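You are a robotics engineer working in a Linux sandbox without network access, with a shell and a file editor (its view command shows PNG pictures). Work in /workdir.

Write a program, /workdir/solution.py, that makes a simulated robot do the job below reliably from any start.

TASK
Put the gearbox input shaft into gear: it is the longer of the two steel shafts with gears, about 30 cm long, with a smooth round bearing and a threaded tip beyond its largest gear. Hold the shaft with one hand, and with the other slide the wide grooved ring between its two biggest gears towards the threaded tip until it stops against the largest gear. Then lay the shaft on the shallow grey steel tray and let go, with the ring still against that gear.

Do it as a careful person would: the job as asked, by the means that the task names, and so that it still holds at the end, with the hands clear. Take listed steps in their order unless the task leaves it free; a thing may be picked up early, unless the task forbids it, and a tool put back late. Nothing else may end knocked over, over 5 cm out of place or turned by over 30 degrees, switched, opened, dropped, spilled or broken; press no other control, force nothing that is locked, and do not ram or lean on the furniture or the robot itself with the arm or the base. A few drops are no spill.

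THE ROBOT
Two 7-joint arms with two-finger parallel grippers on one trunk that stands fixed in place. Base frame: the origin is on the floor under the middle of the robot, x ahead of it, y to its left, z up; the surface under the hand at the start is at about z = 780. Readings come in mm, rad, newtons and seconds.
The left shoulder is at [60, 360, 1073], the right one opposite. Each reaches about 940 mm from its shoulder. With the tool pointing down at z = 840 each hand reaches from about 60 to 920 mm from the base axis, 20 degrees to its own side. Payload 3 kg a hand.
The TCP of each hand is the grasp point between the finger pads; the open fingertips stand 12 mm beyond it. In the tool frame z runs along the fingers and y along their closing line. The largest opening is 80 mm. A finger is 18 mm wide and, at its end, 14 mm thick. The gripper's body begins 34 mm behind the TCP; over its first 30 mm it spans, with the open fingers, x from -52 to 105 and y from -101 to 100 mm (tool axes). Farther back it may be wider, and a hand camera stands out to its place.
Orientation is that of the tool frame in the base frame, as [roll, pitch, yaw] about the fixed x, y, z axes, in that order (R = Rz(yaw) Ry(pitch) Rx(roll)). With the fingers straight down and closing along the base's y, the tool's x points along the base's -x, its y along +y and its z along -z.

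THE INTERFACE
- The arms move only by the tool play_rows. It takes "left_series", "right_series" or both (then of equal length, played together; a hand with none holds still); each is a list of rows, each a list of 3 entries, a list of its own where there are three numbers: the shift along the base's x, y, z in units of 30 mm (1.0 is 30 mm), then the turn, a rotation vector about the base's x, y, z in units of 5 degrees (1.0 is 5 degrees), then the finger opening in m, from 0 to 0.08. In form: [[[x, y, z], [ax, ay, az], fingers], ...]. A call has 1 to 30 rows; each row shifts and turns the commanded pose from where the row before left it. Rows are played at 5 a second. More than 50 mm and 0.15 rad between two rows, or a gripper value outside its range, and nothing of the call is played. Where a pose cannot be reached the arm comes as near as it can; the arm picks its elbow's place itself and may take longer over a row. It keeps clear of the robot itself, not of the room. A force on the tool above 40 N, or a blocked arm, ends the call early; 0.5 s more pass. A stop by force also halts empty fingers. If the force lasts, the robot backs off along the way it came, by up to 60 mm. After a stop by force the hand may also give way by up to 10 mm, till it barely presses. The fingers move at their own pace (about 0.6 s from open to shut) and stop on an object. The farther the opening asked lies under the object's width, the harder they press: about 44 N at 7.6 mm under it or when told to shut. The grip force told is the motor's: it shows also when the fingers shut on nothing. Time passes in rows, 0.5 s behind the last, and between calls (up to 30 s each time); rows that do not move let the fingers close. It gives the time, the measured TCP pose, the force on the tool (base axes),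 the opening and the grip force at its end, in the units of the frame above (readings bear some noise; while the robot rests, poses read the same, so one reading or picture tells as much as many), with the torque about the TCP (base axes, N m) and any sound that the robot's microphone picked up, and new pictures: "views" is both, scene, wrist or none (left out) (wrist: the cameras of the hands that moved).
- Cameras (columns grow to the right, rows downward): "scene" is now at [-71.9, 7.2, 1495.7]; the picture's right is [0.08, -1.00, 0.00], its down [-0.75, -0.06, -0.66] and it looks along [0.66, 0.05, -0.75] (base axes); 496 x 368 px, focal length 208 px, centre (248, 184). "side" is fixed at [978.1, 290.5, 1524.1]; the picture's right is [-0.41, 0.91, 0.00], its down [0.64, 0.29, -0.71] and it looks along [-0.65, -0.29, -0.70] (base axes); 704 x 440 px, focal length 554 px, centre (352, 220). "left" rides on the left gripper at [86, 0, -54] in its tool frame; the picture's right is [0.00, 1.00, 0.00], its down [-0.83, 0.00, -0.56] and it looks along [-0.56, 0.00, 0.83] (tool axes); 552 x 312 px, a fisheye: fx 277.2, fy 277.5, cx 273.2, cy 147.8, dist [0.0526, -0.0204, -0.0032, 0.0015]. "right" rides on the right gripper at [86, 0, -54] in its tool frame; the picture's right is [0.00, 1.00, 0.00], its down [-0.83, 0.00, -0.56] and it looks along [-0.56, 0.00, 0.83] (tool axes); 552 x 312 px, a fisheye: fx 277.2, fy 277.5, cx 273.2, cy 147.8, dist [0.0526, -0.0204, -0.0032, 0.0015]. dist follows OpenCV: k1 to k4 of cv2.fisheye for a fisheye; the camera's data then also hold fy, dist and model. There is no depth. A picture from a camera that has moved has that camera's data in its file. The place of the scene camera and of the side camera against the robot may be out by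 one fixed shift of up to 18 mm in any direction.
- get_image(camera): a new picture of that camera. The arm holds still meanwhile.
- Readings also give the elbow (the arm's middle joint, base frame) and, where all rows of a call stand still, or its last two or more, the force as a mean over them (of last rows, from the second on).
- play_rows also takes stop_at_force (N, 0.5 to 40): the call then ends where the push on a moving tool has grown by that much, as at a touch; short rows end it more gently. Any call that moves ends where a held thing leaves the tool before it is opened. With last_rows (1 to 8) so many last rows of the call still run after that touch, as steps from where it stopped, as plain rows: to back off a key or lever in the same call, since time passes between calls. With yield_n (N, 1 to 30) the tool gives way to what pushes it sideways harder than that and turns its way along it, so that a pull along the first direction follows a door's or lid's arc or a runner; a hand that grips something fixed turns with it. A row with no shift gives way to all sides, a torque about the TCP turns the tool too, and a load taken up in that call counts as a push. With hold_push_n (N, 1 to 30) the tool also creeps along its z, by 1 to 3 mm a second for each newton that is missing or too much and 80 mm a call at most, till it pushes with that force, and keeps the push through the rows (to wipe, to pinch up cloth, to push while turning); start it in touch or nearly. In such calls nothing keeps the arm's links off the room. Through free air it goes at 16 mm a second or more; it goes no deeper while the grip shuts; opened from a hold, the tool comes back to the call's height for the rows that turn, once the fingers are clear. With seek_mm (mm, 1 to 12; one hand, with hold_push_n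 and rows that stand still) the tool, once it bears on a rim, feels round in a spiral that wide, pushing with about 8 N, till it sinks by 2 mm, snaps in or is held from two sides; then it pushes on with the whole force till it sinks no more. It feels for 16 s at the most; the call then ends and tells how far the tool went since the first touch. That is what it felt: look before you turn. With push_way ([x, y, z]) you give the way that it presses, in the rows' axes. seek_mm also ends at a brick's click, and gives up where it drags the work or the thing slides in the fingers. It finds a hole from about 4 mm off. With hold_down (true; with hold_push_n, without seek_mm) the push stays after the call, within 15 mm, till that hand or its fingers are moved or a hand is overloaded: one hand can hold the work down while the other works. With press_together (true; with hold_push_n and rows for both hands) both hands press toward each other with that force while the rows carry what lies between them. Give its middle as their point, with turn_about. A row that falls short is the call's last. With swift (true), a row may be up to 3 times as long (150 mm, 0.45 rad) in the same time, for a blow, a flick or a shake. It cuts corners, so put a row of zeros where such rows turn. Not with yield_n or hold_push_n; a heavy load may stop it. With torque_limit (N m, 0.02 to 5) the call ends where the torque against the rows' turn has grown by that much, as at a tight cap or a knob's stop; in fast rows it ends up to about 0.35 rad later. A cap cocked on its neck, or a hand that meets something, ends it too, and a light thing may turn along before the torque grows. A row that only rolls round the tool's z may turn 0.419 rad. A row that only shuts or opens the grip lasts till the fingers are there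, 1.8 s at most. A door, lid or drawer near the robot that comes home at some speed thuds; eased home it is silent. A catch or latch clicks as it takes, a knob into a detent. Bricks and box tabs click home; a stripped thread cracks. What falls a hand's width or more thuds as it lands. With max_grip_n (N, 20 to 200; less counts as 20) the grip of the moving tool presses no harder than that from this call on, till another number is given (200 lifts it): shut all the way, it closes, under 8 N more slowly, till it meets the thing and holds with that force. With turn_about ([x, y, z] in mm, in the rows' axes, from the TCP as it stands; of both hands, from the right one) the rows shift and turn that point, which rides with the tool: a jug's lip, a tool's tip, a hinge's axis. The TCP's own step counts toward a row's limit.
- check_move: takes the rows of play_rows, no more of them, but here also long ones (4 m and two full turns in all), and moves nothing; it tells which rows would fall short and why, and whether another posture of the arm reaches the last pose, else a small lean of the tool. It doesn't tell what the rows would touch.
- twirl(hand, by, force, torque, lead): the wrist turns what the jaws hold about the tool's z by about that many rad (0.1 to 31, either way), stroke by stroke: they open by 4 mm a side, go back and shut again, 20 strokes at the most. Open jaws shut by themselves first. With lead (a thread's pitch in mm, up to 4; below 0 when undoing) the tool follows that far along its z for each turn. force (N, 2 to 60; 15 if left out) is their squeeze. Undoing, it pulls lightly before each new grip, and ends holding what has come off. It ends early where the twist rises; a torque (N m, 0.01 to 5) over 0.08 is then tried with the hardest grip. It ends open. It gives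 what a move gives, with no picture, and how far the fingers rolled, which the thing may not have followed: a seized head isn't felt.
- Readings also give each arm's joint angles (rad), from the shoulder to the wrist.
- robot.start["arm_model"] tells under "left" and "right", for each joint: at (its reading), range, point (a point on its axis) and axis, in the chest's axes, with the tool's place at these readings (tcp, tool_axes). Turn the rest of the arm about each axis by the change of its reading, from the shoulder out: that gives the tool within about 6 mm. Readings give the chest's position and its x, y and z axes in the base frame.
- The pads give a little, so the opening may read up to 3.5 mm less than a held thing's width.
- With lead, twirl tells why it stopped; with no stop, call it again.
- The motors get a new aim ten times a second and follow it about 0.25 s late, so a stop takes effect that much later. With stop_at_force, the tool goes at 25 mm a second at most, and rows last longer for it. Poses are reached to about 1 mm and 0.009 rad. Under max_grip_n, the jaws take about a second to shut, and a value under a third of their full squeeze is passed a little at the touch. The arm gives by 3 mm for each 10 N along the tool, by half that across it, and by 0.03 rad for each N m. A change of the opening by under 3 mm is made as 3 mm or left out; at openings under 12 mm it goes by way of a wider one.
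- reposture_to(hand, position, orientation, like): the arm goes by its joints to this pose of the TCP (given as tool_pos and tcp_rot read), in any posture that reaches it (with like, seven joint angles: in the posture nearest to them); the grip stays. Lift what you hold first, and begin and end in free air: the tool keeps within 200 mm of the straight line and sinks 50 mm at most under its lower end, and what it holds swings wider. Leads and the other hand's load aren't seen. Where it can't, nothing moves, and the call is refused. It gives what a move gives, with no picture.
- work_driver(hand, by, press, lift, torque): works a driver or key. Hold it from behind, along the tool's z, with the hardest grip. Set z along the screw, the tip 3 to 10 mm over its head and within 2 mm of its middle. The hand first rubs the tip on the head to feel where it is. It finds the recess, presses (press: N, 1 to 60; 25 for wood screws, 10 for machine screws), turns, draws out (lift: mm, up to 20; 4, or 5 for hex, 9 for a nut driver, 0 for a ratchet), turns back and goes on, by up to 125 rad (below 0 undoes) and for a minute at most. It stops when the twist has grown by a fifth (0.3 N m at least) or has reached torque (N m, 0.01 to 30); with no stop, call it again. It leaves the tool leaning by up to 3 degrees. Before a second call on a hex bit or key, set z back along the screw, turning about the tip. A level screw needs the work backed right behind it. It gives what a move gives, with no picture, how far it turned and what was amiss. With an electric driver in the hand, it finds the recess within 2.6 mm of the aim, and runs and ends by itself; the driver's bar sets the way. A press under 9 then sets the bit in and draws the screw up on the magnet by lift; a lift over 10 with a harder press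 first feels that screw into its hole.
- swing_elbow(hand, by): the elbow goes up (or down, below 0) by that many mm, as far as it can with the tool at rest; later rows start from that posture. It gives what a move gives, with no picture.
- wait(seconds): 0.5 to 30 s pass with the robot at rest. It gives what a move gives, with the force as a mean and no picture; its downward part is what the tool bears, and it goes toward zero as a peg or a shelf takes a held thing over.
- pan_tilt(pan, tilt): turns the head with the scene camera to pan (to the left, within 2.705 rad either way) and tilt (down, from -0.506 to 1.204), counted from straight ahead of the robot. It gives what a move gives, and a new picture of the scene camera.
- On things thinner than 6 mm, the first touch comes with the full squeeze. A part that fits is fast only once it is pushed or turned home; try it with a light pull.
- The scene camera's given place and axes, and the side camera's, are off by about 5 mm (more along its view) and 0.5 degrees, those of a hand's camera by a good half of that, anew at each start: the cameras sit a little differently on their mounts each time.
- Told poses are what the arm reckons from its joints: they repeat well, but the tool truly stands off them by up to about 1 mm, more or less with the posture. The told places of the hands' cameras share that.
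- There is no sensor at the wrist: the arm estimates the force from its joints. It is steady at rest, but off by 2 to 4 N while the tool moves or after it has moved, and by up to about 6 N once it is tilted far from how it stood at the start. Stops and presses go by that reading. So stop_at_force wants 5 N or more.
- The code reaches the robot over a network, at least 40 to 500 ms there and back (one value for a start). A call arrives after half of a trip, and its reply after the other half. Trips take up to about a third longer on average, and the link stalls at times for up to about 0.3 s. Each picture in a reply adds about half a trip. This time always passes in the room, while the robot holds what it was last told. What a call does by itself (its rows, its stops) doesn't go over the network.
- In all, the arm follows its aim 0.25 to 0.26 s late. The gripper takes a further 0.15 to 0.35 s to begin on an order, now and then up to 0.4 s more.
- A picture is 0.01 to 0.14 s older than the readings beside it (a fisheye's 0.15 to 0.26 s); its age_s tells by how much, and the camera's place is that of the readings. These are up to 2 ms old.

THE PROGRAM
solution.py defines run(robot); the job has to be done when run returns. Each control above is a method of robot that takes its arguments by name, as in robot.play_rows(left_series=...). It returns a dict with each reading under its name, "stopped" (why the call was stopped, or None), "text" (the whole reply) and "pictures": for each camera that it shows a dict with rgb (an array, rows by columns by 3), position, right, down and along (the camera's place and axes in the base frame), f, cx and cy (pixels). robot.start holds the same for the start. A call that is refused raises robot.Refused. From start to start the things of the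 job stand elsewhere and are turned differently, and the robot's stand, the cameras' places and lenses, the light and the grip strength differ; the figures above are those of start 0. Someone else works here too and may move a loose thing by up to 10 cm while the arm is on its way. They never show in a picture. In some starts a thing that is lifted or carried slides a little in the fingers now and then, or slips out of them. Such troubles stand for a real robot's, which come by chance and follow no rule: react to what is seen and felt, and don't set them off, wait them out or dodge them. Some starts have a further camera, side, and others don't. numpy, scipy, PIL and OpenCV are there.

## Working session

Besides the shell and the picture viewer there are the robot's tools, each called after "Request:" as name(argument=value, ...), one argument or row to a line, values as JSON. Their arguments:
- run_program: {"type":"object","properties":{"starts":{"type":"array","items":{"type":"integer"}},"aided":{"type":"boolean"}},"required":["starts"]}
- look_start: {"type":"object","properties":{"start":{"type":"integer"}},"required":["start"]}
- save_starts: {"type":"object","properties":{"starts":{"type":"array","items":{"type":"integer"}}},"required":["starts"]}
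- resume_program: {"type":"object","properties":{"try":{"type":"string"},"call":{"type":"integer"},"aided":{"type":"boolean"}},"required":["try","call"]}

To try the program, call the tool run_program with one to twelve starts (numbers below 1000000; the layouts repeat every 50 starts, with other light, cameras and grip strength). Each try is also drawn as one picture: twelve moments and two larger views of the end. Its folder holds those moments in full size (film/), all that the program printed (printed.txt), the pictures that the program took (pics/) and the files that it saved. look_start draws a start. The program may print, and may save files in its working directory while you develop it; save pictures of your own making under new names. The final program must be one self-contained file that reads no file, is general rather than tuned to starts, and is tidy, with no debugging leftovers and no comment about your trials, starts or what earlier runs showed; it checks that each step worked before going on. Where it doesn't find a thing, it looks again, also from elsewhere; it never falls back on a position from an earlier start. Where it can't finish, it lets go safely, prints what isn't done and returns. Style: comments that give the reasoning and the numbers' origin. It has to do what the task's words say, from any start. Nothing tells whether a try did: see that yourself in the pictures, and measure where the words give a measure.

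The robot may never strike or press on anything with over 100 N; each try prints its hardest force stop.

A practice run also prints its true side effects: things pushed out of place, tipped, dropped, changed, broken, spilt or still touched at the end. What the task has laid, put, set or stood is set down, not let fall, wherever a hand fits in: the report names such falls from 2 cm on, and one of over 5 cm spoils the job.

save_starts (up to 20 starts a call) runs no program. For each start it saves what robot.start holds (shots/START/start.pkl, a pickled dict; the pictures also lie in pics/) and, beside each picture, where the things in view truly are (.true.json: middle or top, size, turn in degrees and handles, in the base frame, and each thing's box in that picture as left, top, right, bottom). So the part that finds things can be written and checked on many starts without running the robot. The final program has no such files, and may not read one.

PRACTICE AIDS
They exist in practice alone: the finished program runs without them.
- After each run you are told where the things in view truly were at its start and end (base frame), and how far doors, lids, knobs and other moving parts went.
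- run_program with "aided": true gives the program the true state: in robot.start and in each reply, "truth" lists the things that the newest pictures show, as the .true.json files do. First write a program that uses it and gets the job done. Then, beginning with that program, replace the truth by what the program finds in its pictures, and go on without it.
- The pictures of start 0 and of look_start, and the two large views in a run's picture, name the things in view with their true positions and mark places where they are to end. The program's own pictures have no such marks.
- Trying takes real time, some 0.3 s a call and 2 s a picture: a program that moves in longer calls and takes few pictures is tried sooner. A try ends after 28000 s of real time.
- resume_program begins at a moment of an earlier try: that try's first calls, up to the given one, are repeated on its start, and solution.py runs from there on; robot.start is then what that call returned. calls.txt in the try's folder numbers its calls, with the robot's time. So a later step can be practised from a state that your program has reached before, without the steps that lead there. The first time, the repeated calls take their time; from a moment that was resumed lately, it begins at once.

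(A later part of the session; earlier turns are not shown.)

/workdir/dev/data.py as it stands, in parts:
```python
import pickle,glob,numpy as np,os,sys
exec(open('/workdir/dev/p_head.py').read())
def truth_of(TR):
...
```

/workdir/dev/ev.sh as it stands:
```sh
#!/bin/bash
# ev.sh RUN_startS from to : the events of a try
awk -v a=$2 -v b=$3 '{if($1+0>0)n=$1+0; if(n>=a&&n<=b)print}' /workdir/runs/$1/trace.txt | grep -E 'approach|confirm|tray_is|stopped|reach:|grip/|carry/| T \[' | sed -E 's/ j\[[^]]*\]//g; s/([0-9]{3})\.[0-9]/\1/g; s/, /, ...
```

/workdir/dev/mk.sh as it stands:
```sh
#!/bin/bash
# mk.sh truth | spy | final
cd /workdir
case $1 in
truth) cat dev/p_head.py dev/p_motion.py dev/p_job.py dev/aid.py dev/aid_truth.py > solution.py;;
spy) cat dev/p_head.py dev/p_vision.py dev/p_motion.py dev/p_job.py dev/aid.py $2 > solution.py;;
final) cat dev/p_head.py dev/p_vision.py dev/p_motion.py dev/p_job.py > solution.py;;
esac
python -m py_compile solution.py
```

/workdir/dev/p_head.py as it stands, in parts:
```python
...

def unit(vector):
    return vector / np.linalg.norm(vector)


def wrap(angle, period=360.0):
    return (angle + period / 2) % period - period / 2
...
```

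Request:
run_program(
  starts=[88,89,152,156,159,162,163,166,170,171,173,180],
)

```text
start 88: the program ran to its end; ended at 228 s after 94 calls; force stops 0; side effects: none; picture: runs/029_start88/film.png
truly, at the start (base frame, mm): input shaft middle [590.0, -203.0, 815.0], turned -90.0 degrees; synchro sleeve middle [546.0, -203.0, 820.0], slid to 0.0 (shut -5.0, open 5.0); steel parts tray middle [693.0, 208.0, 794.0], turned 116.0 degrees; ball bearing middle [504.0, -202.0, 826.0], turned -90.0 degrees; spacer collar middle [492.0, -201.0, 827.0], turned -90.0 degrees; fourth gear middle [524.0, -202.0, 823.0], turned to 0.5 degrees (shut 0.0, open 360.0); third gear middle [566.0, -203.0, 818.0], turned to 0.2 degrees (shut 0.0, open 360.0); wire brush middle [785.0, 490.0, 800.0], turned -86.0 degrees
truly, at the end (base frame, mm): input shaft middle [703.0, 169.0, 822.0], turned -165.0 degrees; synchro sleeve middle [691.0, 217.0, 823.0], slid to 5.0 (shut -5.0, open 5.0); steel parts tray middle [693.0, 208.0, 794.0], turned 116.0 degrees; spacer collar middle [678.0, 265.0, 823.0], turned -165.0 degrees; ball bearing middle [681.0, 253.0, 823.0], turned -165.0 degrees; fourth gear middle [686.0, 234.0, 823.0], turned to 2.1 degrees (shut 0.0, open 360.0); third gear middle [697.0, 193.0, 822.0], turned to -0.4 degrees (shut 0.0, open 360.0); wire brush middle [785.0, 490.0, 800.0], turned -86.0 degrees
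truly, parts that move: synchro sleeve slides from -5 (shut) to 5 (open) mm: 0 at the start, 0 to 5 on the way, 5 at the end; fourth gear turns from 0 (shut) to 360 (open) degrees: 0.5 at the start, 0 to 2.5 on the way, 2.1 at the end; third gear turns from 0 (shut) to 360 (open) degrees: 0.2 at the start, -2.4 to 0.3 on the way, -0.4 at the end
Done: the shaft lies on the tray with the ring against the largest gear.

start 89: the program ran to its end; ended at 186 s after 95 calls; force stops 0; side effects: none; picture: runs/029_start89/film.png
truly, at the start (base frame, mm): input shaft middle [540.0, -103.0, 815.0], turned -90.0 degrees; synchro sleeve middle [496.0, -103.0, 820.0], slid to 0.0 (shut -5.0, open 5.0); steel parts tray middle [656.0, 277.0, 794.0], turned -77.0 degrees; spacer collar middle [442.0, -101.0, 827.0], turned -90.0 degrees; ball bearing middle [454.0, -102.0, 826.0], turned -90.0 degrees; fourth gear middle [474.0, -102.0, 823.0], turned to 0.5 degrees (shut 0.0, open 360.0); third gear middle [516.0, -103.0, 818.0], turned to 0.2 degrees (shut 0.0, open 360.0)
truly, at the end (base frame, mm): input shaft middle [670.0, 238.0, 822.0], turned -166.0 degrees; synchro sleeve middle [658.0, 286.0, 823.0], slid to 5.0 (shut -5.0, open 5.0); steel parts tray middle [656.0, 277.0, 794.0], turned -77.0 degrees; spacer collar middle [646.0, 334.0, 823.0], turned -166.0 degrees; ball bearing middle [649.0, 322.0, 823.0], turned -166.0 degrees; fourth gear middle [654.0, 302.0, 823.0], turned to 2.2 degrees (shut 0.0, open 360.0); third gear middle [664.0, 262.0, 822.0], turned to -3.9 degrees (shut 0.0, open 360.0); wire brush middle [735.0, 590.0, 800.0], turned -86.0 degrees
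truly, parts that move: synchro sleeve slides from -5 (shut) to 5 (open) mm: 0 at the start, 0 to 5 on the way, 5 at the end; fourth gear turns from 0 (shut) to 360 (open) degrees: 0.5 at the start, 0 to 3.1 on the way, 2.2 at the end; third gear turns from 0 (shut) to 360 (open) degrees: 0.2 at the start, -3.9 to 0.3 on the way, -3.9 at the end
Done: the shaft lies on the tray with the ring against the largest gear.

start 152: the program ran to its end; ended at 225 s after 96 calls; force stops 0; side effects: none; picture: runs/029_start152/film.png
truly, at the start (base frame, mm): input shaft middle [540.0, -153.0, 815.0], turned -90.0 degrees; synchro sleeve middle [496.0, -153.0, 820.0], slid to 0.0 (shut -5.0, open 5.0); steel parts tray middle [568.0, 162.0, 794.0], turned -47.0 degrees; third gear middle [516.0, -153.0, 818.0], turned to 0.2 degrees (shut 0.0, open 360.0); fourth gear middle [474.0, -152.0, 823.0], turned to 0.5 degrees (shut 0.0, open 360.0); ball bearing middle [454.0, -152.0, 826.0], turned -90.0 degrees; spacer collar middle [442.0, -151.0, 827.0], turned -90.0 degrees; dark oily rag middle [945.0, -275.0, 791.0], its own corners [[927.0, -257.0, 780.0], [907.0, -316.0, 799.0], [910.0, -320.0, 789.0], [1020.0, -250.0, 782.0]], 45% lying open; wire brush middle [735.0, 540.0, 800.0], turned -86.0 degrees
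truly, at the end (base frame, mm): input shaft middle [549.0, 135.0, 828.0], turned 132.0 degrees; synchro sleeve middle [585.0, 169.0, 825.0], slid to 5.0 (shut -5.0, open 5.0); steel parts tray middle [568.0, 162.0, 794.0], turned -47.0 degrees; spacer collar middle [620.0, 203.0, 822.0], turned 132.0 degrees; ball bearing middle [612.0, 195.0, 823.0], turned 132.0 degrees; fourth gear middle [597.0, 181.0, 824.0], turned to 1.8 degrees (shut 0.0, open 360.0); third gear middle [567.0, 152.0, 826.0], turned to -1.4 degrees (shut 0.0, open 360.0); wire brush middle [735.0, 540.0, 800.0], turned -86.0 degrees
truly, parts that move: synchro sleeve slides from -5 (shut) to 5 (open) mm: 0 at the start, 0 to 5 on the way, 5 at the end; third gear turns from 0 (shut) to 360 (open) degrees: 0.2 at the start, -2 to 0.4 on the way, -1.4 at the end; fourth gear turns from 0 (shut) to 360 (open) degrees: 0.5 at the start, 0.4 to 3.2 on the way, 1.8 at the end
Done: the shaft lies on the tray with the ring against the largest gear.

start 156: the program ran to its end; ended at 195 s after 92 calls; force stops 0; side effects: none; picture: runs/029_start156/film.png
truly, at the start (base frame, mm): input shaft middle [540.0, -203.0, 815.0], turned -90.0 degrees; synchro sleeve middle [496.0, -202.0, 820.0], slid to 0.0 (shut -5.0, open 5.0); steel parts tray middle [679.0, 161.0, 794.0], turned 59.0 degrees; spacer collar middle [442.0, -201.0, 827.0], turned -90.0 degrees; ball bearing middle [454.0, -202.0, 826.0], turned -90.0 degrees; fourth gear middle [474.0, -202.0, 823.0], turned to 0.5 degrees (shut 0.0, open 360.0); third gear middle [516.0, -203.0, 818.0], turned to 0.2 degrees (shut 0.0, open 360.0)
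truly, at the end (base frame, mm): input shaft middle [655.0, 129.0, 822.0], turned 149.0 degrees; synchro sleeve middle [680.0, 171.0, 823.0], slid to 5.0 (shut -5.0, open 5.0); steel parts tray middle [679.0, 161.0, 794.0], turned 59.0 degrees; wire brush middle [735.0, 490.0, 800.0], turned -86.0 degrees; spacer collar middle [706.0, 213.0, 823.0], turned 149.0 degrees; ball bearing middle [700.0, 203.0, 823.0], turned 149.0 degrees; fourth gear middle [689.0, 185.0, 823.0], turned to 2.4 degrees (shut 0.0, open 360.0)
truly, parts that move: synchro sleeve slides from -5 (shut) to 5 (open) mm: 0 at the start, 0 to 5 on the way, 5 at the end; fourth gear turns from 0 (shut) to 360 (open) degrees: 0.5 at the start, 0.3 to 3.2 on the way, 2.4 at the end; third gear turns from 0 (shut) to 360 (open) degrees: 0.2 at the start, -0.5 to 1 on the way, -0.4 at the end
Done: the shaft lies on the tray with the ring against the largest gear.

start 159: the program ran to its end; ended at 185 s after 92 calls; force stops 0; side effects: none; picture: runs/029_start159/film.png
truly, at the start (base frame, mm): input shaft middle [590.0, -203.0, 815.0], turned -90.0 degrees; synchro sleeve middle [546.0, -203.0, 820.0], slid to 0.0 (shut -5.0, open 5.0); steel parts tray middle [735.0, 189.0, 794.0], turned -107.0 degrees; fourth gear middle [524.0, -202.0, 823.0], turned to 0.5 degrees (shut 0.0, open 360.0); third gear middle [566.0, -203.0, 818.0], turned to 0.2 degrees (shut 0.0, open 360.0); ball bearing middle [504.0, -202.0, 826.0], turned -90.0 degrees; spacer collar middle [492.0, -201.0, 827.0], turned -90.0 degrees; wire brush middle [785.0, 490.0, 800.0], turned -86.0 degrees
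truly, at the end (base frame, mm): input shaft middle [719.0, 155.0, 822.0], turned 164.0 degrees; synchro sleeve middle [733.0, 202.0, 823.0], slid to 5.0 (shut -5.0, open 5.0); steel parts tray middle [735.0, 189.0, 794.0], turned -107.0 degrees; spacer collar middle [747.0, 250.0, 823.0], turned 164.0 degrees; ball bearing middle [743.0, 238.0, 823.0], turned 164.0 degrees
truly, parts that move: synchro sleeve slides from -5 (shut) to 5 (open) mm: 0 at the start, 0 to 5 on the way, 5 at the end; fourth gear turns from 0 (shut) to 360 (open) degrees: 0.5 at the start, 0.5 to 3 on the way, 2.2 at the end; third gear turns from 0 (shut) to 360 (open) degrees: 0.2 at the start, -2.3 to 0.3 on the way, -2.3 at the end
Done: the shaft lies on the tray with the ring against the largest gear.

start 162: the program ran to its end; ended at 196 s after 95 calls; force stops 0; side effects: none; picture: runs/029_start162/film.png
truly, at the start (base frame, mm): input shaft middle [540.0, -203.0, 815.0], turned -90.0 degrees; synchro sleeve middle [496.0, -202.0, 820.0], slid to 0.0 (shut -5.0, open 5.0); steel parts tray middle [667.0, 165.0, 794.0], turned -36.0 degrees; fourth gear middle [474.0, -202.0, 823.0], turned to 0.5 degrees (shut 0.0, open 360.0); ball bearing middle [454.0, -202.0, 826.0], turned -90.0 degrees; spacer collar middle [442.0, -201.0, 827.0], turned -90.0 degrees; third gear middle [516.0, -203.0, 818.0], turned to 0.2 degrees (shut 0.0, open 360.0); flange bolt middle [903.0, 84.0, 786.0], turned 5.0 degrees
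truly, at the end (base frame, mm): input shaft middle [647.0, 145.0, 829.0], turned 144.0 degrees; synchro sleeve middle [675.0, 184.0, 827.0], slid to 5.0 (shut -5.0, open 5.0); steel parts tray middle [667.0, 165.0, 794.0], turned -36.0 degrees; wire brush middle [735.0, 490.0, 800.0], turned -86.0 degrees; spacer collar middle [704.0, 225.0, 826.0], turned 144.0 degrees; ball bearing middle [697.0, 215.0, 826.0], turned 144.0 degrees; fourth gear middle [685.0, 198.0, 827.0], turned to 2.6 degrees (shut 0.0, open 360.0); third gear middle [661.0, 164.0, 828.0], turned to -3.9 degrees (shut 0.0, open 360.0)
truly, parts that move: synchro sleeve slides from -5 (shut) to 5 (open) mm: 0 at the start, 0 to 5 on the way, 5 at the end; fourth gear turns from 0 (shut) to 360 (open) degrees: 0.5 at the start, 0.4 to 2.8 on the way, 2.6 at the end; third gear turns from 0 (shut) to 360 (open) degrees: 0.2 at the start, -3.9 to 0.2 on the way, -3.9 at the end
Done: the shaft lies on the tray with the ring against the largest gear.

start 163: the program ran to its end; ended at 197 s after 93 calls; force stops 0; side effects: none; picture: runs/029_start163/film.png
truly, at the start (base frame, mm): input shaft middle [490.0, -153.0, 815.0], turned -90.0 degrees; synchro sleeve middle [446.0, -152.0, 820.0], slid to 0.0 (shut -5.0, open 5.0); steel parts tray middle [503.0, 229.0, 794.0], turned -88.0 degrees; third gear middle [466.0, -153.0, 818.0], turned to 0.2 degrees (shut 0.0, open 360.0); fourth gear middle [424.0, -152.0, 823.0], turned to 0.5 degrees (shut 0.0, open 360.0); ball bearing middle [404.0, -152.0, 826.0], turned -90.0 degrees; spacer collar middle [392.0, -151.0, 827.0], turned -90.0 degrees; dark oily rag middle [895.0, -275.0, 791.0], its own corners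 [[877.0, -257.0, 780.0], [857.0, -315.0, 799.0], [860.0, -320.0, 789.0], [970.0, -250.0, 782.0]], 45% lying open; soft-faced mallet middle [807.0, -49.0, 795.0], turned -131.0 degrees; short shift fork middle [968.0, -356.0, 801.0], turned -56.0 degrees; flange bolt middle [853.0, 134.0, 786.0], turned 5.0 degrees; extension bar middle [819.0, -572.0, 787.0], turned -146.0 degrees
truly, at the end (base frame, mm): input shaft middle [503.0, 191.0, 822.0], turned -178.0 degrees; synchro sleeve middle [501.0, 240.0, 823.0], slid to 5.0 (shut -5.0, open 5.0); steel parts tray middle [503.0, 229.0, 794.0], turned -88.0 degrees; spacer collar middle [499.0, 289.0, 823.0], turned -178.0 degrees; ball bearing middle [499.0, 277.0, 823.0], turned -178.0 degrees; fourth gear middle [500.0, 257.0, 823.0], turned to 2.2 degrees (shut 0.0, open 360.0); third gear middle [502.0, 215.0, 822.0], turned to -1.3 degrees (shut 0.0, open 360.0); wire brush middle [685.0, 540.0, 800.0], turned -86.0 degrees
truly, parts that move: synchro sleeve slides from -5 (shut) to 5 (open) mm: 0 at the start, 0 to 5 on the way, 5 at the end; third gear turns from 0 (shut) to 360 (open) degrees: 0.2 at the start, -1.3 to 0.3 on the way, -1.3 at the end; fourth gear turns from 0 (shut) to 360 (open) degrees: 0.5 at the start, 0.4 to 2.4 on the way, 2.2 at the end
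Done: the shaft lies on the tray with the ring against the largest gear.

start 166: the program ran to its end; ended at 180 s after 92 calls; force stops 0; side effects: none; picture: runs/029_start166/film.png
truly, at the start (base frame, mm): input shaft middle [540.0, -103.0, 815.0], turned -90.0 degrees; synchro sleeve middle [496.0, -103.0, 820.0], slid to 0.0 (shut -5.0, open 5.0); steel parts tray middle [658.0, 314.0, 794.0], turned -69.0 degrees; fourth gear middle [474.0, -102.0, 823.0], turned to 0.5 degrees (shut 0.0, open 360.0); ball bearing middle [454.0, -102.0, 826.0], turned -90.0 degrees; spacer collar middle [442.0, -101.0, 827.0], turned -90.0 degrees; third gear middle [516.0, -103.0, 818.0], turned to 0.2 degrees (shut 0.0, open 360.0); flange bolt middle [903.0, 184.0, 786.0], turned 5.0 degrees; wire brush middle [735.0, 590.0, 800.0], turned -86.0 degrees; flange bolt middle [941.0, 217.0, 786.0], turned -30.0 degrees; flange bolt middle [937.0, 159.0, 786.0], turned 70.0 degrees
truly, at the end (base frame, mm): input shaft middle [667.0, 276.0, 822.0], turned -171.0 degrees; synchro sleeve middle [659.0, 324.0, 823.0], slid to 5.0 (shut -5.0, open 5.0); steel parts tray middle [658.0, 314.0, 794.0], turned -69.0 degrees; spacer collar middle [651.0, 373.0, 823.0], turned -171.0 degrees; ball bearing middle [653.0, 361.0, 823.0], turned -171.0 degrees; fourth gear middle [656.0, 341.0, 823.0], turned to 2.4 degrees (shut 0.0, open 360.0); third gear middle [663.0, 300.0, 822.0], turned to 0.2 degrees (shut 0.0, open 360.0); wire brush middle [735.0, 590.0, 800.0], turned -86.0 degrees
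truly, parts that move: synchro sleeve slides from -5 (shut) to 5 (open) mm: 0 at the start, 0 to 5 on the way, 5 at the end; fourth gear turns from 0 (shut) to 360 (open) degrees: 0.5 at the start, 0.3 to 2.5 on the way, 2.4 at the end; third gear turns from 0 (shut) to 360 (open) degrees: 0.2 at the start, -0.3 to 0.3 on the way, 0.2 at the end
Done: the shaft lies on the tray with the ring against the largest gear.

start 170: the program ran to its end; ended at 203 s after 93 calls; force stops 0; side effects: none; picture: runs/029_start170/film.png
truly, at the start (base frame, mm): input shaft middle [540.0, -103.0, 815.0], turned -90.0 degrees; synchro sleeve middle [496.0, -103.0, 820.0], slid to 0.0 (shut -5.0, open 5.0); steel parts tray middle [697.0, 317.0, 794.0], turned -94.0 degrees; third gear middle [516.0, -103.0, 818.0], turned to 0.2 degrees (shut 0.0, open 360.0); fourth gear middle [474.0, -102.0, 823.0], turned to 0.5 degrees (shut 0.0, open 360.0); ball bearing middle [454.0, -102.0, 826.0], turned -90.0 degrees; spacer collar middle [442.0, -101.0, 827.0], turned -90.0 degrees
truly, at the end (base frame, mm): input shaft middle [697.0, 276.0, 822.0], turned 177.0 degrees; synchro sleeve middle [700.0, 325.0, 823.0], slid to 5.0 (shut -5.0, open 5.0); steel parts tray middle [697.0, 317.0, 794.0], turned -94.0 degrees; spacer collar middle [702.0, 374.0, 823.0], turned 177.0 degrees; ball bearing middle [702.0, 362.0, 823.0], turned 177.0 degrees; fourth gear middle [701.0, 342.0, 823.0], turned to 2.4 degrees (shut 0.0, open 360.0); third gear middle [698.0, 300.0, 822.0], turned to -1.8 degrees (shut 0.0, open 360.0); wire brush middle [735.0, 590.0, 800.0], turned -86.0 degrees
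truly, parts that move: synchro sleeve slides from -5 (shut) to 5 (open) mm: 0 at the start, 0 to 5 on the way, 5 at the end; third gear turns from 0 (shut) to 360 (open) degrees: 0.2 at the start, -1.8 to 0.2 on the way, -1.8 at the end; fourth gear turns from 0 (shut) to 360 (open) degrees: 0.5 at the start, 0.4 to 3.2 on the way, 2.4 at the end
Done: the shaft lies on the tray with the ring against the largest gear.

start 171: the program ran to its end; ended at 203 s after 96 calls; force stops 0; side effects: none; picture: runs/029_start171/film.png
truly, at the start (base frame, mm): input shaft middle [540.0, -203.0, 815.0], turned -90.0 degrees; synchro sleeve middle [496.0, -203.0, 820.0], slid to 0.0 (shut -5.0, open 5.0); steel parts tray middle [701.0, 208.0, 794.0], turned 140.0 degrees; third gear middle [516.0, -203.0, 818.0], turned to 0.2 degrees (shut 0.0, open 360.0); fourth gear middle [474.0, -202.0, 823.0], turned to 0.5 degrees (shut 0.0, open 360.0); ball bearing middle [454.0, -202.0, 826.0], turned -90.0 degrees; spacer collar middle [442.0, -201.0, 827.0], turned -90.0 degrees; wire brush middle [735.0, 490.0, 800.0], turned -86.0 degrees; flange bolt middle [903.0, 84.0, 786.0], turned 5.0 degrees; long shift fork middle [921.0, 326.0, 807.0], turned -4.0 degrees; flange bolt middle [941.0, 117.0, 786.0], turned -30.0 degrees
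truly, at the end (base frame, mm): input shaft middle [681.0, 181.0, 828.0], turned 139.0 degrees; synchro sleeve middle [712.0, 218.0, 825.0], slid to 5.0 (shut -5.0, open 5.0); steel parts tray middle [701.0, 208.0, 794.0], turned 140.0 degrees; wire brush middle [735.0, 490.0, 800.0], turned -86.0 degrees; third gear middle [697.0, 199.0, 827.0], turned to -2.0 degrees (shut 0.0, open 360.0); fourth gear middle [723.0, 231.0, 824.0], turned to 1.8 degrees (shut 0.0, open 360.0); ball bearing middle [736.0, 247.0, 823.0], turned 139.0 degrees; spacer collar middle [744.0, 256.0, 822.0], turned 139.0 degrees
truly, parts that move: synchro sleeve slides from -5 (shut) to 5 (open) mm: 0 at the start, 0 to 5 on the way, 5 at the end; third gear turns from 0 (shut) to 360 (open) degrees: 0.2 at the start, -2 to 0.2 on the way, -2 at the end; fourth gear turns from 0 (shut) to 360 (open) degrees: 0.5 at the start, 0.2 to 2 on the way, 1.8 at the end
Done: the shaft lies on the tray with the ring against the largest gear.

start 173: the program ran to its end; ended at 189 s after 95 calls; force stops 0; side effects: none; picture: runs/029_start173/film.png
truly, at the start (base frame, mm): input shaft middle [540.0, -203.0, 815.0], turned -90.0 degrees; synchro sleeve middle [496.0, -202.0, 820.0], slid to 0.0 (shut -5.0, open 5.0); steel parts tray middle [615.0, 194.0, 794.0], turned -21.0 degrees; fourth gear middle [474.0, -202.0, 823.0], turned to 0.5 degrees (shut 0.0, open 360.0); third gear middle [516.0, -203.0, 818.0], turned to 0.2 degrees (shut 0.0, open 360.0); ball bearing middle [454.0, -202.0, 826.0], turned -90.0 degrees; spacer collar middle [442.0, -201.0, 827.0], turned -90.0 degrees
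truly, at the end (base frame, mm): input shaft middle [605.0, 163.0, 828.0], turned 159.0 degrees; synchro sleeve middle [622.0, 209.0, 825.0], slid to 5.0 (shut -5.0, open 5.0); steel parts tray middle [615.0, 194.0, 794.0], turned -21.0 degrees; spacer collar middle [639.0, 256.0, 822.0], turned 159.0 degrees; ball bearing middle [635.0, 244.0, 823.0], turned 159.0 degrees; fourth gear middle [628.0, 225.0, 824.0], turned to 1.8 degrees (shut 0.0, open 360.0); third gear middle [613.0, 186.0, 826.0], turned to -1.6 degrees (shut 0.0, open 360.0); wire brush middle [735.0, 490.0, 800.0], turned -86.0 degrees
truly, parts that move: synchro sleeve slides from -5 (shut) to 5 (open) mm: 0 at the start, 0 to 5 on the way, 5 at the end; fourth gear turns from 0 (shut) to 360 (open) degrees: 0.5 at the start, 0.3 to 2.6 on the way, 1.8 at the end; third gear turns from 0 (shut) to 360 (open) degrees: 0.2 at the start, -1.6 to 0.2 on the way, -1.6 at the end
Done: the shaft lies on the tray with the ring against the largest gear.

start 180: the program ran to its end; ended at 199 s after 93 calls; force stops 0; side effects: none; picture: runs/029_start180/film.png
truly, at the start (base frame, mm): input shaft middle [540.0, -103.0, 815.0], turned -90.0 degrees; synchro sleeve middle [496.0, -103.0, 820.0], slid to 0.0 (shut -5.0, open 5.0); steel parts tray middle [613.0, 354.0, 794.0], turned 84.0 degrees; third gear middle [516.0, -103.0, 818.0], turned to 0.2 degrees (shut 0.0, open 360.0); fourth gear middle [474.0, -102.0, 823.0], turned to 0.5 degrees (shut 0.0, open 360.0); ball bearing middle [454.0, -102.0, 826.0], turned -90.0 degrees; spacer collar middle [442.0, -101.0, 827.0], turned -90.0 degrees; wire brush middle [735.0, 590.0, 800.0], turned -86.0 degrees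; flange bolt middle [903.0, 184.0, 786.0], turned 5.0 degrees; long shift fork middle [921.0, 426.0, 807.0], turned -4.0 degrees; flange bolt middle [941.0, 217.0, 786.0], turned -30.0 degrees; flange bolt middle [937.0, 159.0, 786.0], turned 70.0 degrees
truly, at the end (base frame, mm): input shaft middle [614.0, 319.0, 822.0], turned 175.0 degrees; synchro sleeve middle [618.0, 367.0, 823.0], slid to 5.0 (shut -5.0, open 5.0); steel parts tray middle [613.0, 354.0, 794.0], turned 84.0 degrees; spacer collar middle [623.0, 417.0, 823.0], turned 175.0 degrees; ball bearing middle [622.0, 405.0, 823.0], turned 175.0 degrees; fourth gear middle [620.0, 385.0, 823.0], turned to 2.5 degrees (shut 0.0, open 360.0); third gear middle [616.0, 343.0, 822.0], turned to -1.6 degrees (shut 0.0, open 360.0); wire brush middle [735.0, 590.0, 800.0], turned -86.0 degrees
truly, parts that move: synchro sleeve slides from -5 (shut) to 5 (open) mm: 0 at the start, 0 to 5 on the way, 5 at the end; third gear turns from 0 (shut) to 360 (open) degrees: 0.2 at the start, -1.7 to 0.3 on the way, -1.6 at the end; fourth gear turns from 0 (shut) to 360 (open) degrees: 0.5 at the start, 0.1 to 2.9 on the way, 2.5 at the end
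Done: the shaft lies on the tray with the ring against the largest gear.
```

```bash
cd /workdir; python - <<'EOF'
import glob,cv2,numpy as np
ims=[]
for s in (162,166):
    f=sorted(glob.glob(f'runs/029_start{s}/pics/*.png'))[-2]; print(f)
    ims.append(cv2.resize(cv2.imread(f),None,fx=1.6,fy=1.6,interpolation=cv2.INTER_CUBIC))
cv2.imwrite('dev/look.png',np.vstack(ims))
EOF
```

```text
runs/029_start162/pics/116_left.png
runs/029_start166/pics/114_left.png
```

View /workdir/dev/look.png

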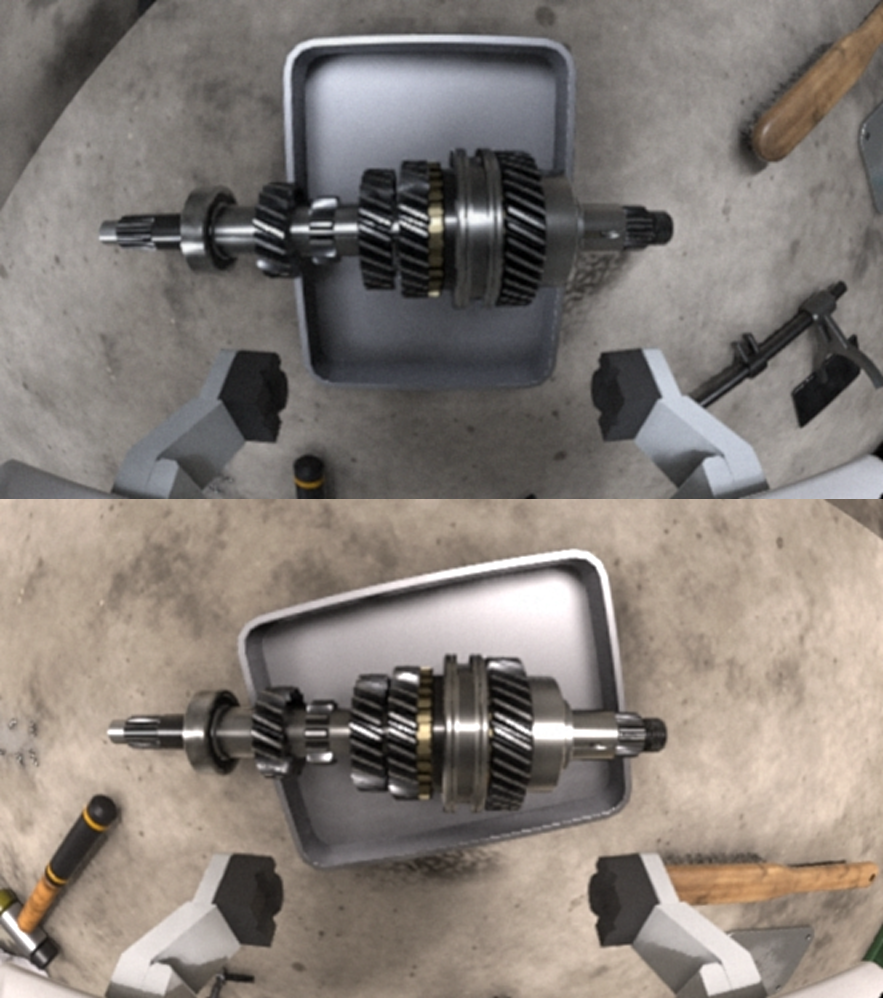

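```bash
cd /workdir/dev; python - <<'EOF'
h=open('p_head.py').read()
u='''def unit(vector):
    return vector / np.linalg.norm(vector)


'''
assert u in h
open('p_head.py','w').write(h.replace(u,''))
for f in ('aid.py','data.py'):
    s=open(f).read()
    open(f,'w').write(s+'\ndef unit(v): return v/np.linalg.norm(v)\n')
EOF
(cat inject.py; echo "KINDS=['L','R','LR']; FRAC=(0.68,0.9); SEED=5") > inj_cfg.py; ./mk.sh spy dev/inj_cfg.py
```

```text
(no output)
```

Request:
run_program(
  starts=[132,127,112,121,129,116],
  aided=true,
)

```text
start 132: the program ran to its end; ended at 341 s after 144 calls; force stops 1, the hardest at 40 N; side effects: none; picture: runs/030_start132/film.png
truly, at the start (base frame, mm): input shaft middle [490.0, -153.0, 815.0], turned -90.0 degrees; synchro sleeve middle [446.0, -152.0, 820.0], slid to 0.0 (shut -5.0, open 5.0); steel parts tray middle [531.0, 153.0, 794.0], turned -87.0 degrees; third gear middle [466.0, -153.0, 818.0], turned to 0.2 degrees (shut 0.0, open 360.0); fourth gear middle [424.0, -152.0, 823.0], turned to 0.5 degrees (shut 0.0, open 360.0); ball bearing middle [404.0, -152.0, 826.0], turned -90.0 degrees; spacer collar middle [392.0, -151.0, 827.0], turned -90.0 degrees; flange bolt middle [853.0, 134.0, 786.0], turned 5.0 degrees; dark oily rag middle [895.0, -275.0, 791.0], its own corners [[877.0, -257.0, 780.0], [857.0, -315.0, 799.0], [860.0, -320.0, 789.0], [970.0, -250.0, 782.0]], 45% lying open; flange bolt middle [891.0, 167.0, 786.0], turned -30.0 degrees; soft-faced mallet middle [807.0, -49.0, 795.0], turned -131.0 degrees; flange bolt middle [887.0, 110.0, 786.0], turned 70.0 degrees; long shift fork middle [871.0, 376.0, 807.0], turned -4.0 degrees; flange bolt middle [918.0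, 144.0, 786.0], turned 20.0 degrees; wire brush middle [685.0, 540.0, 800.0], turned -86.0 degrees
truly, at the end (base frame, mm): input shaft middle [532.0, 111.0, 822.0], turned -177.0 degrees; synchro sleeve middle [529.0, 159.0, 823.0], slid to 5.0 (shut -5.0, open 5.0); steel parts tray middle [531.0, 154.0, 794.0], turned -87.0 degrees; spacer collar middle [526.0, 209.0, 823.0], turned -177.0 degrees; ball bearing middle [527.0, 197.0, 823.0], turned -177.0 degrees; fourth gear middle [528.0, 177.0, 823.0], turned to 2.1 degrees (shut 0.0, open 360.0); wire brush middle [685.0, 540.0, 800.0], turned -86.0 degrees; third gear middle [531.0, 135.0, 822.0], turned to -2.6 degrees (shut 0.0, open 360.0)
truly, parts that move: synchro sleeve slides from -5 (shut) to 5 (open) mm: 0 at the start, 0 to 5 on the way, 5 at the end; third gear turns from 0 (shut) to 360 (open) degrees: 0.2 at the start, -2.8 to 0.3 on the way, -2.6 at the end; fourth gear turns from 0 (shut) to 360 (open) degrees: 0.5 at the start, 0.3 to 2.5 on the way, 2.1 at the end
fault {'kind': 'L', 'f': 0.82, 'a': 4.77, 'r': 0.44}
Starting over: injected slip.
Done: the shaft lies on the tray with the ring against the largest gear.

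start 127: the program ran to its end; ended at 268 s after 145 calls; force stops 0; side effects: none; picture: runs/030_start127/film.png
truly, at the start (base frame, mm): input shaft middle [490.0, -153.0, 815.0], turned -90.0 degrees; synchro sleeve middle [446.0, -153.0, 820.0], slid to 0.0 (shut -5.0, open 5.0); steel parts tray middle [648.0, 210.0, 794.0], turned 39.0 degrees; third gear middle [466.0, -153.0, 818.0], turned to 0.2 degrees (shut 0.0, open 360.0); fourth gear middle [424.0, -152.0, 823.0], turned to 0.5 degrees (shut 0.0, open 360.0); ball bearing middle [404.0, -152.0, 826.0], turned -90.0 degrees; spacer collar middle [392.0, -151.0, 827.0], turned -90.0 degrees; flange bolt middle [853.0, 134.0, 786.0], turned 5.0 degrees; flange bolt middle [887.0, 109.0, 786.0], turned 70.0 degrees; soft-faced mallet middle [807.0, -49.0, 795.0], turned -131.0 degrees; flange bolt middle [891.0, 167.0, 786.0], turned -30.0 degrees; flange bolt middle [919.0, 144.0, 786.0], turned 20.0 degrees
truly, at the end (base frame, mm): input shaft middle [627.0, 195.0, 822.0], turned 130.0 degrees; synchro sleeve middle [664.0, 226.0, 823.0], slid to 5.0 (shut -5.0, open 5.0); steel parts tray middle [654.0, 220.0, 794.0], turned 41.0 degrees; wire brush middle [685.0, 540.0, 800.0], turned -86.0 degrees; third gear middle [645.0, 211.0, 822.0], turned to -1.2 degrees (shut 0.0, open 360.0); fourth gear middle [677.0, 238.0, 823.0], turned to 3.1 degrees (shut 0.0, open 360.0); ball bearing middle [693.0, 251.0, 823.0], turned 130.0 degrees; spacer collar middle [702.0, 259.0, 823.0], turned 130.0 degrees
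truly, parts that move: synchro sleeve slides from -5 (shut) to 5 (open) mm: 0 at the start, 0 to 5 on the way, 5 at the end; third gear turns from 0 (shut) to 360 (open) degrees: 0.2 at the start, -3.5 to 0.3 on the way, -1.2 at the end; fourth gear turns from 0 (shut) to 360 (open) degrees: 0.5 at the start, 0.5 to 3.1 on the way, 3.1 at the end
fault {'kind': 'L', 'f': 0.83, 'a': 3.51, 'r': 0.62}
Starting over: injected slip.
Done: the shaft lies on the tray with the ring against the largest gear.

start 112: the program ran to its end; ended at 324 s after 152 calls; force stops 0; side effects: none; picture: runs/030_start112/film.png
truly, at the start (base frame, mm): input shaft middle [540.0, -203.0, 815.0], turned -90.0 degrees; synchro sleeve middle [496.0, -203.0, 820.0], slid to 0.0 (shut -5.0, open 5.0); steel parts tray middle [667.0, 165.0, 794.0], turned -36.0 degrees; spacer collar middle [442.0, -201.0, 827.0], turned -90.0 degrees; ball bearing middle [454.0, -202.0, 826.0], turned -90.0 degrees; fourth gear middle [474.0, -202.0, 823.0], turned to 0.5 degrees (shut 0.0, open 360.0); third gear middle [516.0, -203.0, 818.0], turned to 0.2 degrees (shut 0.0, open 360.0)
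truly, at the end (base frame, mm): input shaft middle [651.0, 135.0, 828.0], turned 144.0 degrees; synchro sleeve middle [679.0, 175.0, 825.0], slid to 5.0 (shut -5.0, open 5.0); steel parts tray middle [667.0, 165.0, 794.0], turned -36.0 degrees; wire brush middle [735.0, 490.0, 800.0], turned -86.0 degrees; spacer collar middle [708.0, 216.0, 822.0], turned 144.0 degrees; ball bearing middle [701.0, 206.0, 823.0], turned 144.0 degrees; fourth gear middle [689.0, 189.0, 824.0], turned to 1.8 degrees (shut 0.0, open 360.0); third gear middle [665.0, 155.0, 827.0], turned to 5.7 degrees (shut 0.0, open 360.0)
truly, parts that move: synchro sleeve slides from -5 (shut) to 5 (open) mm: 0 at the start, 0 to 5 on the way, 5 at the end; fourth gear turns from 0 (shut) to 360 (open) degrees: 0.5 at the start, 0.3 to 3.2 on the way, 1.8 at the end; third gear turns from 0 (shut) to 360 (open) degrees: 0.2 at the start, -0.9 to 5.9 on the way, 5.7 at the end
fault {'kind': 'L', 'f': 0.87, 'a': 4.24, 'r': 0.48}
Starting over: injected slip.
Done: the shaft lies on the tray with the ring against the largest gear.

start 121: the program ran to its end; ended at 235 s after 121 calls; force stops 0; side effects: none; picture: runs/030_start121/film.png
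truly, at the start (base frame, mm): input shaft middle [540.0, -203.0, 815.0], turned -90.0 degrees; synchro sleeve middle [496.0, -203.0, 820.0], slid to 0.0 (shut -5.0, open 5.0); steel parts tray middle [701.0, 208.0, 794.0], turned 140.0 degrees; fourth gear middle [474.0, -202.0, 823.0], turned to 0.5 degrees (shut 0.0, open 360.0); ball bearing middle [454.0, -202.0, 826.0], turned -90.0 degrees; third gear middle [516.0, -203.0, 818.0], turned to 0.2 degrees (shut 0.0, open 360.0); spacer collar middle [442.0, -201.0, 827.0], turned -90.0 degrees; flange bolt middle [903.0, 84.0, 786.0], turned 5.0 degrees
truly, at the end (base frame, mm): input shaft middle [686.0, 183.0, 828.0], turned 140.0 degrees; synchro sleeve middle [717.0, 220.0, 825.0], slid to 5.0 (shut -5.0, open 5.0); steel parts tray middle [701.0, 208.0, 794.0], turned 140.0 degrees; wire brush middle [735.0, 490.0, 800.0], turned -86.0 degrees; third gear middle [701.0, 201.0, 826.0], turned to 2.7 degrees (shut 0.0, open 360.0); fourth gear middle [727.0, 234.0, 824.0], turned to 1.8 degrees (shut 0.0, open 360.0); ball bearing middle [740.0, 249.0, 822.0], turned 140.0 degrees; spacer collar middle [748.0, 259.0, 822.0], turned 140.0 degrees
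truly, parts that move: synchro sleeve slides from -5 (shut) to 5 (open) mm: 0 at the start, 0 to 5 on the way, 5 at the end; fourth gear turns from 0 (shut) to 360 (open) degrees: 0.5 at the start, 0.4 to 3.2 on the way, 1.8 at the end; third gear turns from 0 (shut) to 360 (open) degrees: 0.2 at the start, -1.1 to 2.8 on the way, 2.7 at the end
fault {'kind': 'LR', 'f': 0.86, 'a': 2.66, 'r': 0.85}
Starting over: injected slip.
Done: the shaft lies on the tray with the ring against the largest gear.

start 129: the program ran to its end; ended at 241 s after 120 calls; force stops 0; side effects: none; picture: runs/030_start129/film.png
truly, at the start (base frame, mm): input shaft middle [590.0, -203.0, 815.0], turned -90.0 degrees; synchro sleeve middle [546.0, -203.0, 820.0], slid to 0.0 (shut -5.0, open 5.0); steel parts tray middle [651.0, 233.0, 794.0], turned -103.0 degrees; spacer collar middle [492.0, -201.0, 827.0], turned -90.0 degrees; ball bearing middle [504.0, -202.0, 826.0], turned -90.0 degrees; fourth gear middle [524.0, -202.0, 823.0], turned to 0.5 degrees (shut 0.0, open 360.0); third gear middle [566.0, -203.0, 818.0], turned to 0.2 degrees (shut 0.0, open 360.0)
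truly, at the end (base frame, mm): input shaft middle [638.0, 195.0, 822.0], turned 167.0 degrees; synchro sleeve middle [649.0, 243.0, 823.0], slid to 5.0 (shut -5.0, open 5.0); steel parts tray middle [651.0, 233.0, 794.0], turned -103.0 degrees; spacer collar middle [661.0, 291.0, 823.0], turned 167.0 degrees; ball bearing middle [658.0, 279.0, 823.0], turned 167.0 degrees; fourth gear middle [653.0, 260.0, 823.0], turned to 1.8 degrees (shut 0.0, open 360.0); third gear middle [643.0, 219.0, 822.0], turned to 3.2 degrees (shut 0.0, open 360.0)
truly, parts that move: synchro sleeve slides from -5 (shut) to 5 (open) mm: 0 at the start, 0 to 5 on the way, 5 at the end; fourth gear turns from 0 (shut) to 360 (open) degrees: 0.5 at the start, 0.3 to 2.8 on the way, 1.8 at the end; third gear turns from 0 (shut) to 360 (open) degrees: 0.2 at the start, -1.5 to 3.2 on the way, 3.2 at the end
fault {'kind': 'LR', 'f': 0.85, 'a': 2.21, 'r': 0.88}
Starting over: injected slip.
Done: the shaft lies on the tray with the ring against the largest gear.

start 116: the program ran to its end; ended at 248 s after 125 calls; force stops 0; side effects: none; picture: runs/030_start116/film.png
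truly, at the start (base frame, mm): input shaft middle [540.0, -103.0, 815.0], turned -90.0 degrees; synchro sleeve middle [496.0, -103.0, 820.0], slid to 0.0 (shut -5.0, open 5.0); steel parts tray middle [658.0, 314.0, 794.0], turned -69.0 degrees; fourth gear middle [474.0, -102.0, 823.0], turned to 0.5 degrees (shut 0.0, open 360.0); ball bearing middle [454.0, -102.0, 826.0], turned -90.0 degrees; spacer collar middle [442.0, -101.0, 827.0], turned -90.0 degrees; third gear middle [516.0, -103.0, 818.0], turned to 0.2 degrees (shut 0.0, open 360.0); flange bolt middle [903.0, 184.0, 786.0], turned 5.0 degrees; flange bolt middle [941.0, 217.0, 786.0], turned -30.0 degrees; flange bolt middle [937.0, 159.0, 786.0], turned 70.0 degrees; wire brush middle [735.0, 590.0, 800.0], turned -86.0 degrees
truly, at the end (base frame, mm): input shaft middle [665.0, 276.0, 822.0], turned -170.0 degrees; synchro sleeve middle [657.0, 324.0, 823.0], slid to 5.0 (shut -5.0, open 5.0); steel parts tray middle [658.0, 314.0, 794.0], turned -69.0 degrees; spacer collar middle [649.0, 373.0, 823.0], turned -170.0 degrees; ball bearing middle [651.0, 361.0, 823.0], turned -170.0 degrees; fourth gear middle [654.0, 341.0, 823.0], turned to 2.0 degrees (shut 0.0, open 360.0); third gear middle [661.0, 300.0, 822.0], turned to 0.5 degrees (shut 0.0, open 360.0); wire brush middle [735.0, 590.0, 800.0], turned -86.0 degrees
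truly, parts that move: synchro sleeve slides from -5 (shut) to 5 (open) mm: 0 at the start, 0 to 5 on the way, 5 at the end; fourth gear turns from 0 (shut) to 360 (open) degrees: 0.5 at the start, 0.5 to 3.2 on the way, 2 at the end; third gear turns from 0 (shut) to 360 (open) degrees: 0.2 at the start, -0.4 to 0.6 on the way, 0.5 at the end
fault {'kind': 'L', 'f': 0.69, 'a': 4.19, 'r': 0.66}
Starting over: injected slip.
Done: the shaft lies on the tray with the ring against the largest gear.
```

```bash
cd /workdir; dev/ev.sh 030_start132 72 150 200; echo; dev/ev.sh 030_start127 70 150 200
```

```text
72 approach t174 r[615,-163,796] F[0.9,0.1,0.6] w51.5/0.0
73 grip/set_fingers t177 l[364,-153,827] F[0.8,-1.5,1.0] w26.4/41.8 r[615,-162,796] F[1.7,-0.2,1.3] w17.8/42.2
74 plan_carry/can_follow every row is in reach
75 carry/carry t184 l[429,-58.6,869] F[1.8,-2.9,-10.6] w26.4/42.4 r[612,-231,847] F[0.3,1.6,-7.6] w17.8/42.2
76 carry/carry t191 l[532,85.4,868] F[1.9,-0.2,-9.4] w26.2/41.9 r[536,-167,846] F[2.2,-1.0,-9.8] w18.0/42.0
77 carry/set_fingers t192 l[532,84.5,869] F[-0.8,-1.8,1.0] w70.0/0.0 STOP 1 (right hand): the force on the tool passed its limit at 40 N
110 find/look_at/view T [536,7.0,829] [0.0,0.98,0.18] 5.0 [531,154] -87.0
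   # confirm_shaft [535,2.7,827] 89.7 10.0  ERR [0.4,1.0,-1.2] -0.3 -0.5
123 approach t286 l[535,81.2,837] F[-0.1,-1.6,0.8] w59.8/0.1
124 approach t291 r[534,-168,794] F[0.0,0.3,-0.7] w51.9/0.1
125 grip/set_fingers t293 l[535,81.2,838] F[1.0,-2.8,-1.1] w26.4/42.7 r[534,-168,795] F[0.2,-0.1,-0.3] w17.8/42.0
126 plan_carry/can_follow every row is in reach
127 carry/carry t301 l[529,235,868] F[0.8,-2.5,-7.8] w26.4/41.8 r[540,-16.4,847] F[-0.4,0.5,-9.1] w18.0/42.1
128 view T [532,160,865] [-0.04,0.99,0.09] 5.0 [531,154] -87.0
   # tray_is_under True
129 carry/carry t305 l[529,235,823] F[0.9,-2.0,-8.1] w26.4/41.7 r[541,-17.4,823] F[-1.9,-1.0,-8.2] w18.0/42.2
141 find/look_at/view T [529,159,823] [-0.06,1.0,0.01] 5.0 [531,154] -87.0

70 approach t132 r[615,-164,796] F[-0.5,-0.3,0.8] w51.4/0.1
71 grip/set_fingers t134 l[364,-156,827] F[-0.8,2.4,1.4] w26.2/34.4 r[615,-163,797] F[-0.5,0.5,0.4] w17.8/33.7
72 plan_carry/can_follow every row is in reach
73 carry/carry t141 l[429,-53.1,868] F[-3.3,-1.6,-10.3] w26.2/33.8 r[613,-225,847] F[-0.7,-0.2,-7.8] w17.8/34.3
74 carry/carry t148 l[620,143,869] F[-4.8,-0.6,-9.9] w26.2/34.4 r[519,-88.3,847] F[1.8,0.0,-7.7] w18.2/34.4
75 carry/carry t149 l[620,143,869] F[-5.1,-0.2,-10.3] w26.2/33.6 r[519,-88.0,847] F[2.2,-0.8,-7.4] w17.8/34.1
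76 carry/set_fingers t151 l[620,143,869] F[-1.3,0.5,-0.9] w69.6/0.1
111 find/look_at/view T [565,68.0,820] [0.33,0.94,0.12] 5.0 [654,220] 41.0
   # confirm_shaft [562,63.3,820] 70.2 7.0  ERR [-0.2,0.9,1.3] -0.4 0.1
123 approach t223 l[589,136,827] F[-0.7,0.1,1.1] w59.8/0.0
124 approach t226 r[504,-99.0,796] F[-0.2,0.4,1.2] w52.1/0.1
125 grip/set_fingers t229 l[589,136,827] F[0.8,-0.3,1.3] w26.9/34.0 r[504,-99.0,796] F[0.2,0.4,1.3] w17.8/33.5
126 plan_carry/can_follow every row is in reach
127 carry/carry t235 l[720,275,868] F[-0.6,-3.3,-11.0] w26.9/34.2 r[529,111,846] F[-1.4,2.2,-6.8] w18.2/33.5
128 carry/carry t236 l[720,275,868] F[-0.2,-3.4,-11.1] w26.9/34.5 r[529,111,847] F[-1.7,2.0,-6.8] w18.2/34.0
129 view T [664,227,864] [0.76,0.65,0.08] 5.0 [654,220] 41.0
   # tray_is_under True
130 carry/carry t239 l[720,275,823] F[-3.4,-3.8,-10.1] w26.9/33.8 r[528,111,823] F[-0.2,3.5,-6.9] w18.2/34.0
142 find/look_at/view T [664,226,823] [0.76,0.65,0.01] 5.0 [654,220] 41.0
```

```bash
cd /workdir; dev/mk.sh final; cp dev/p_*.py dev/keep/; cp solution.py dev/keep/solution_final.py; grep -nE 'Spy|TRUTH|FAULT|pickle|unit\(' solution.py; md5sum solution.py
```

```text
504840dc85fa0a420216fa52aa663e5c  solution.py
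```

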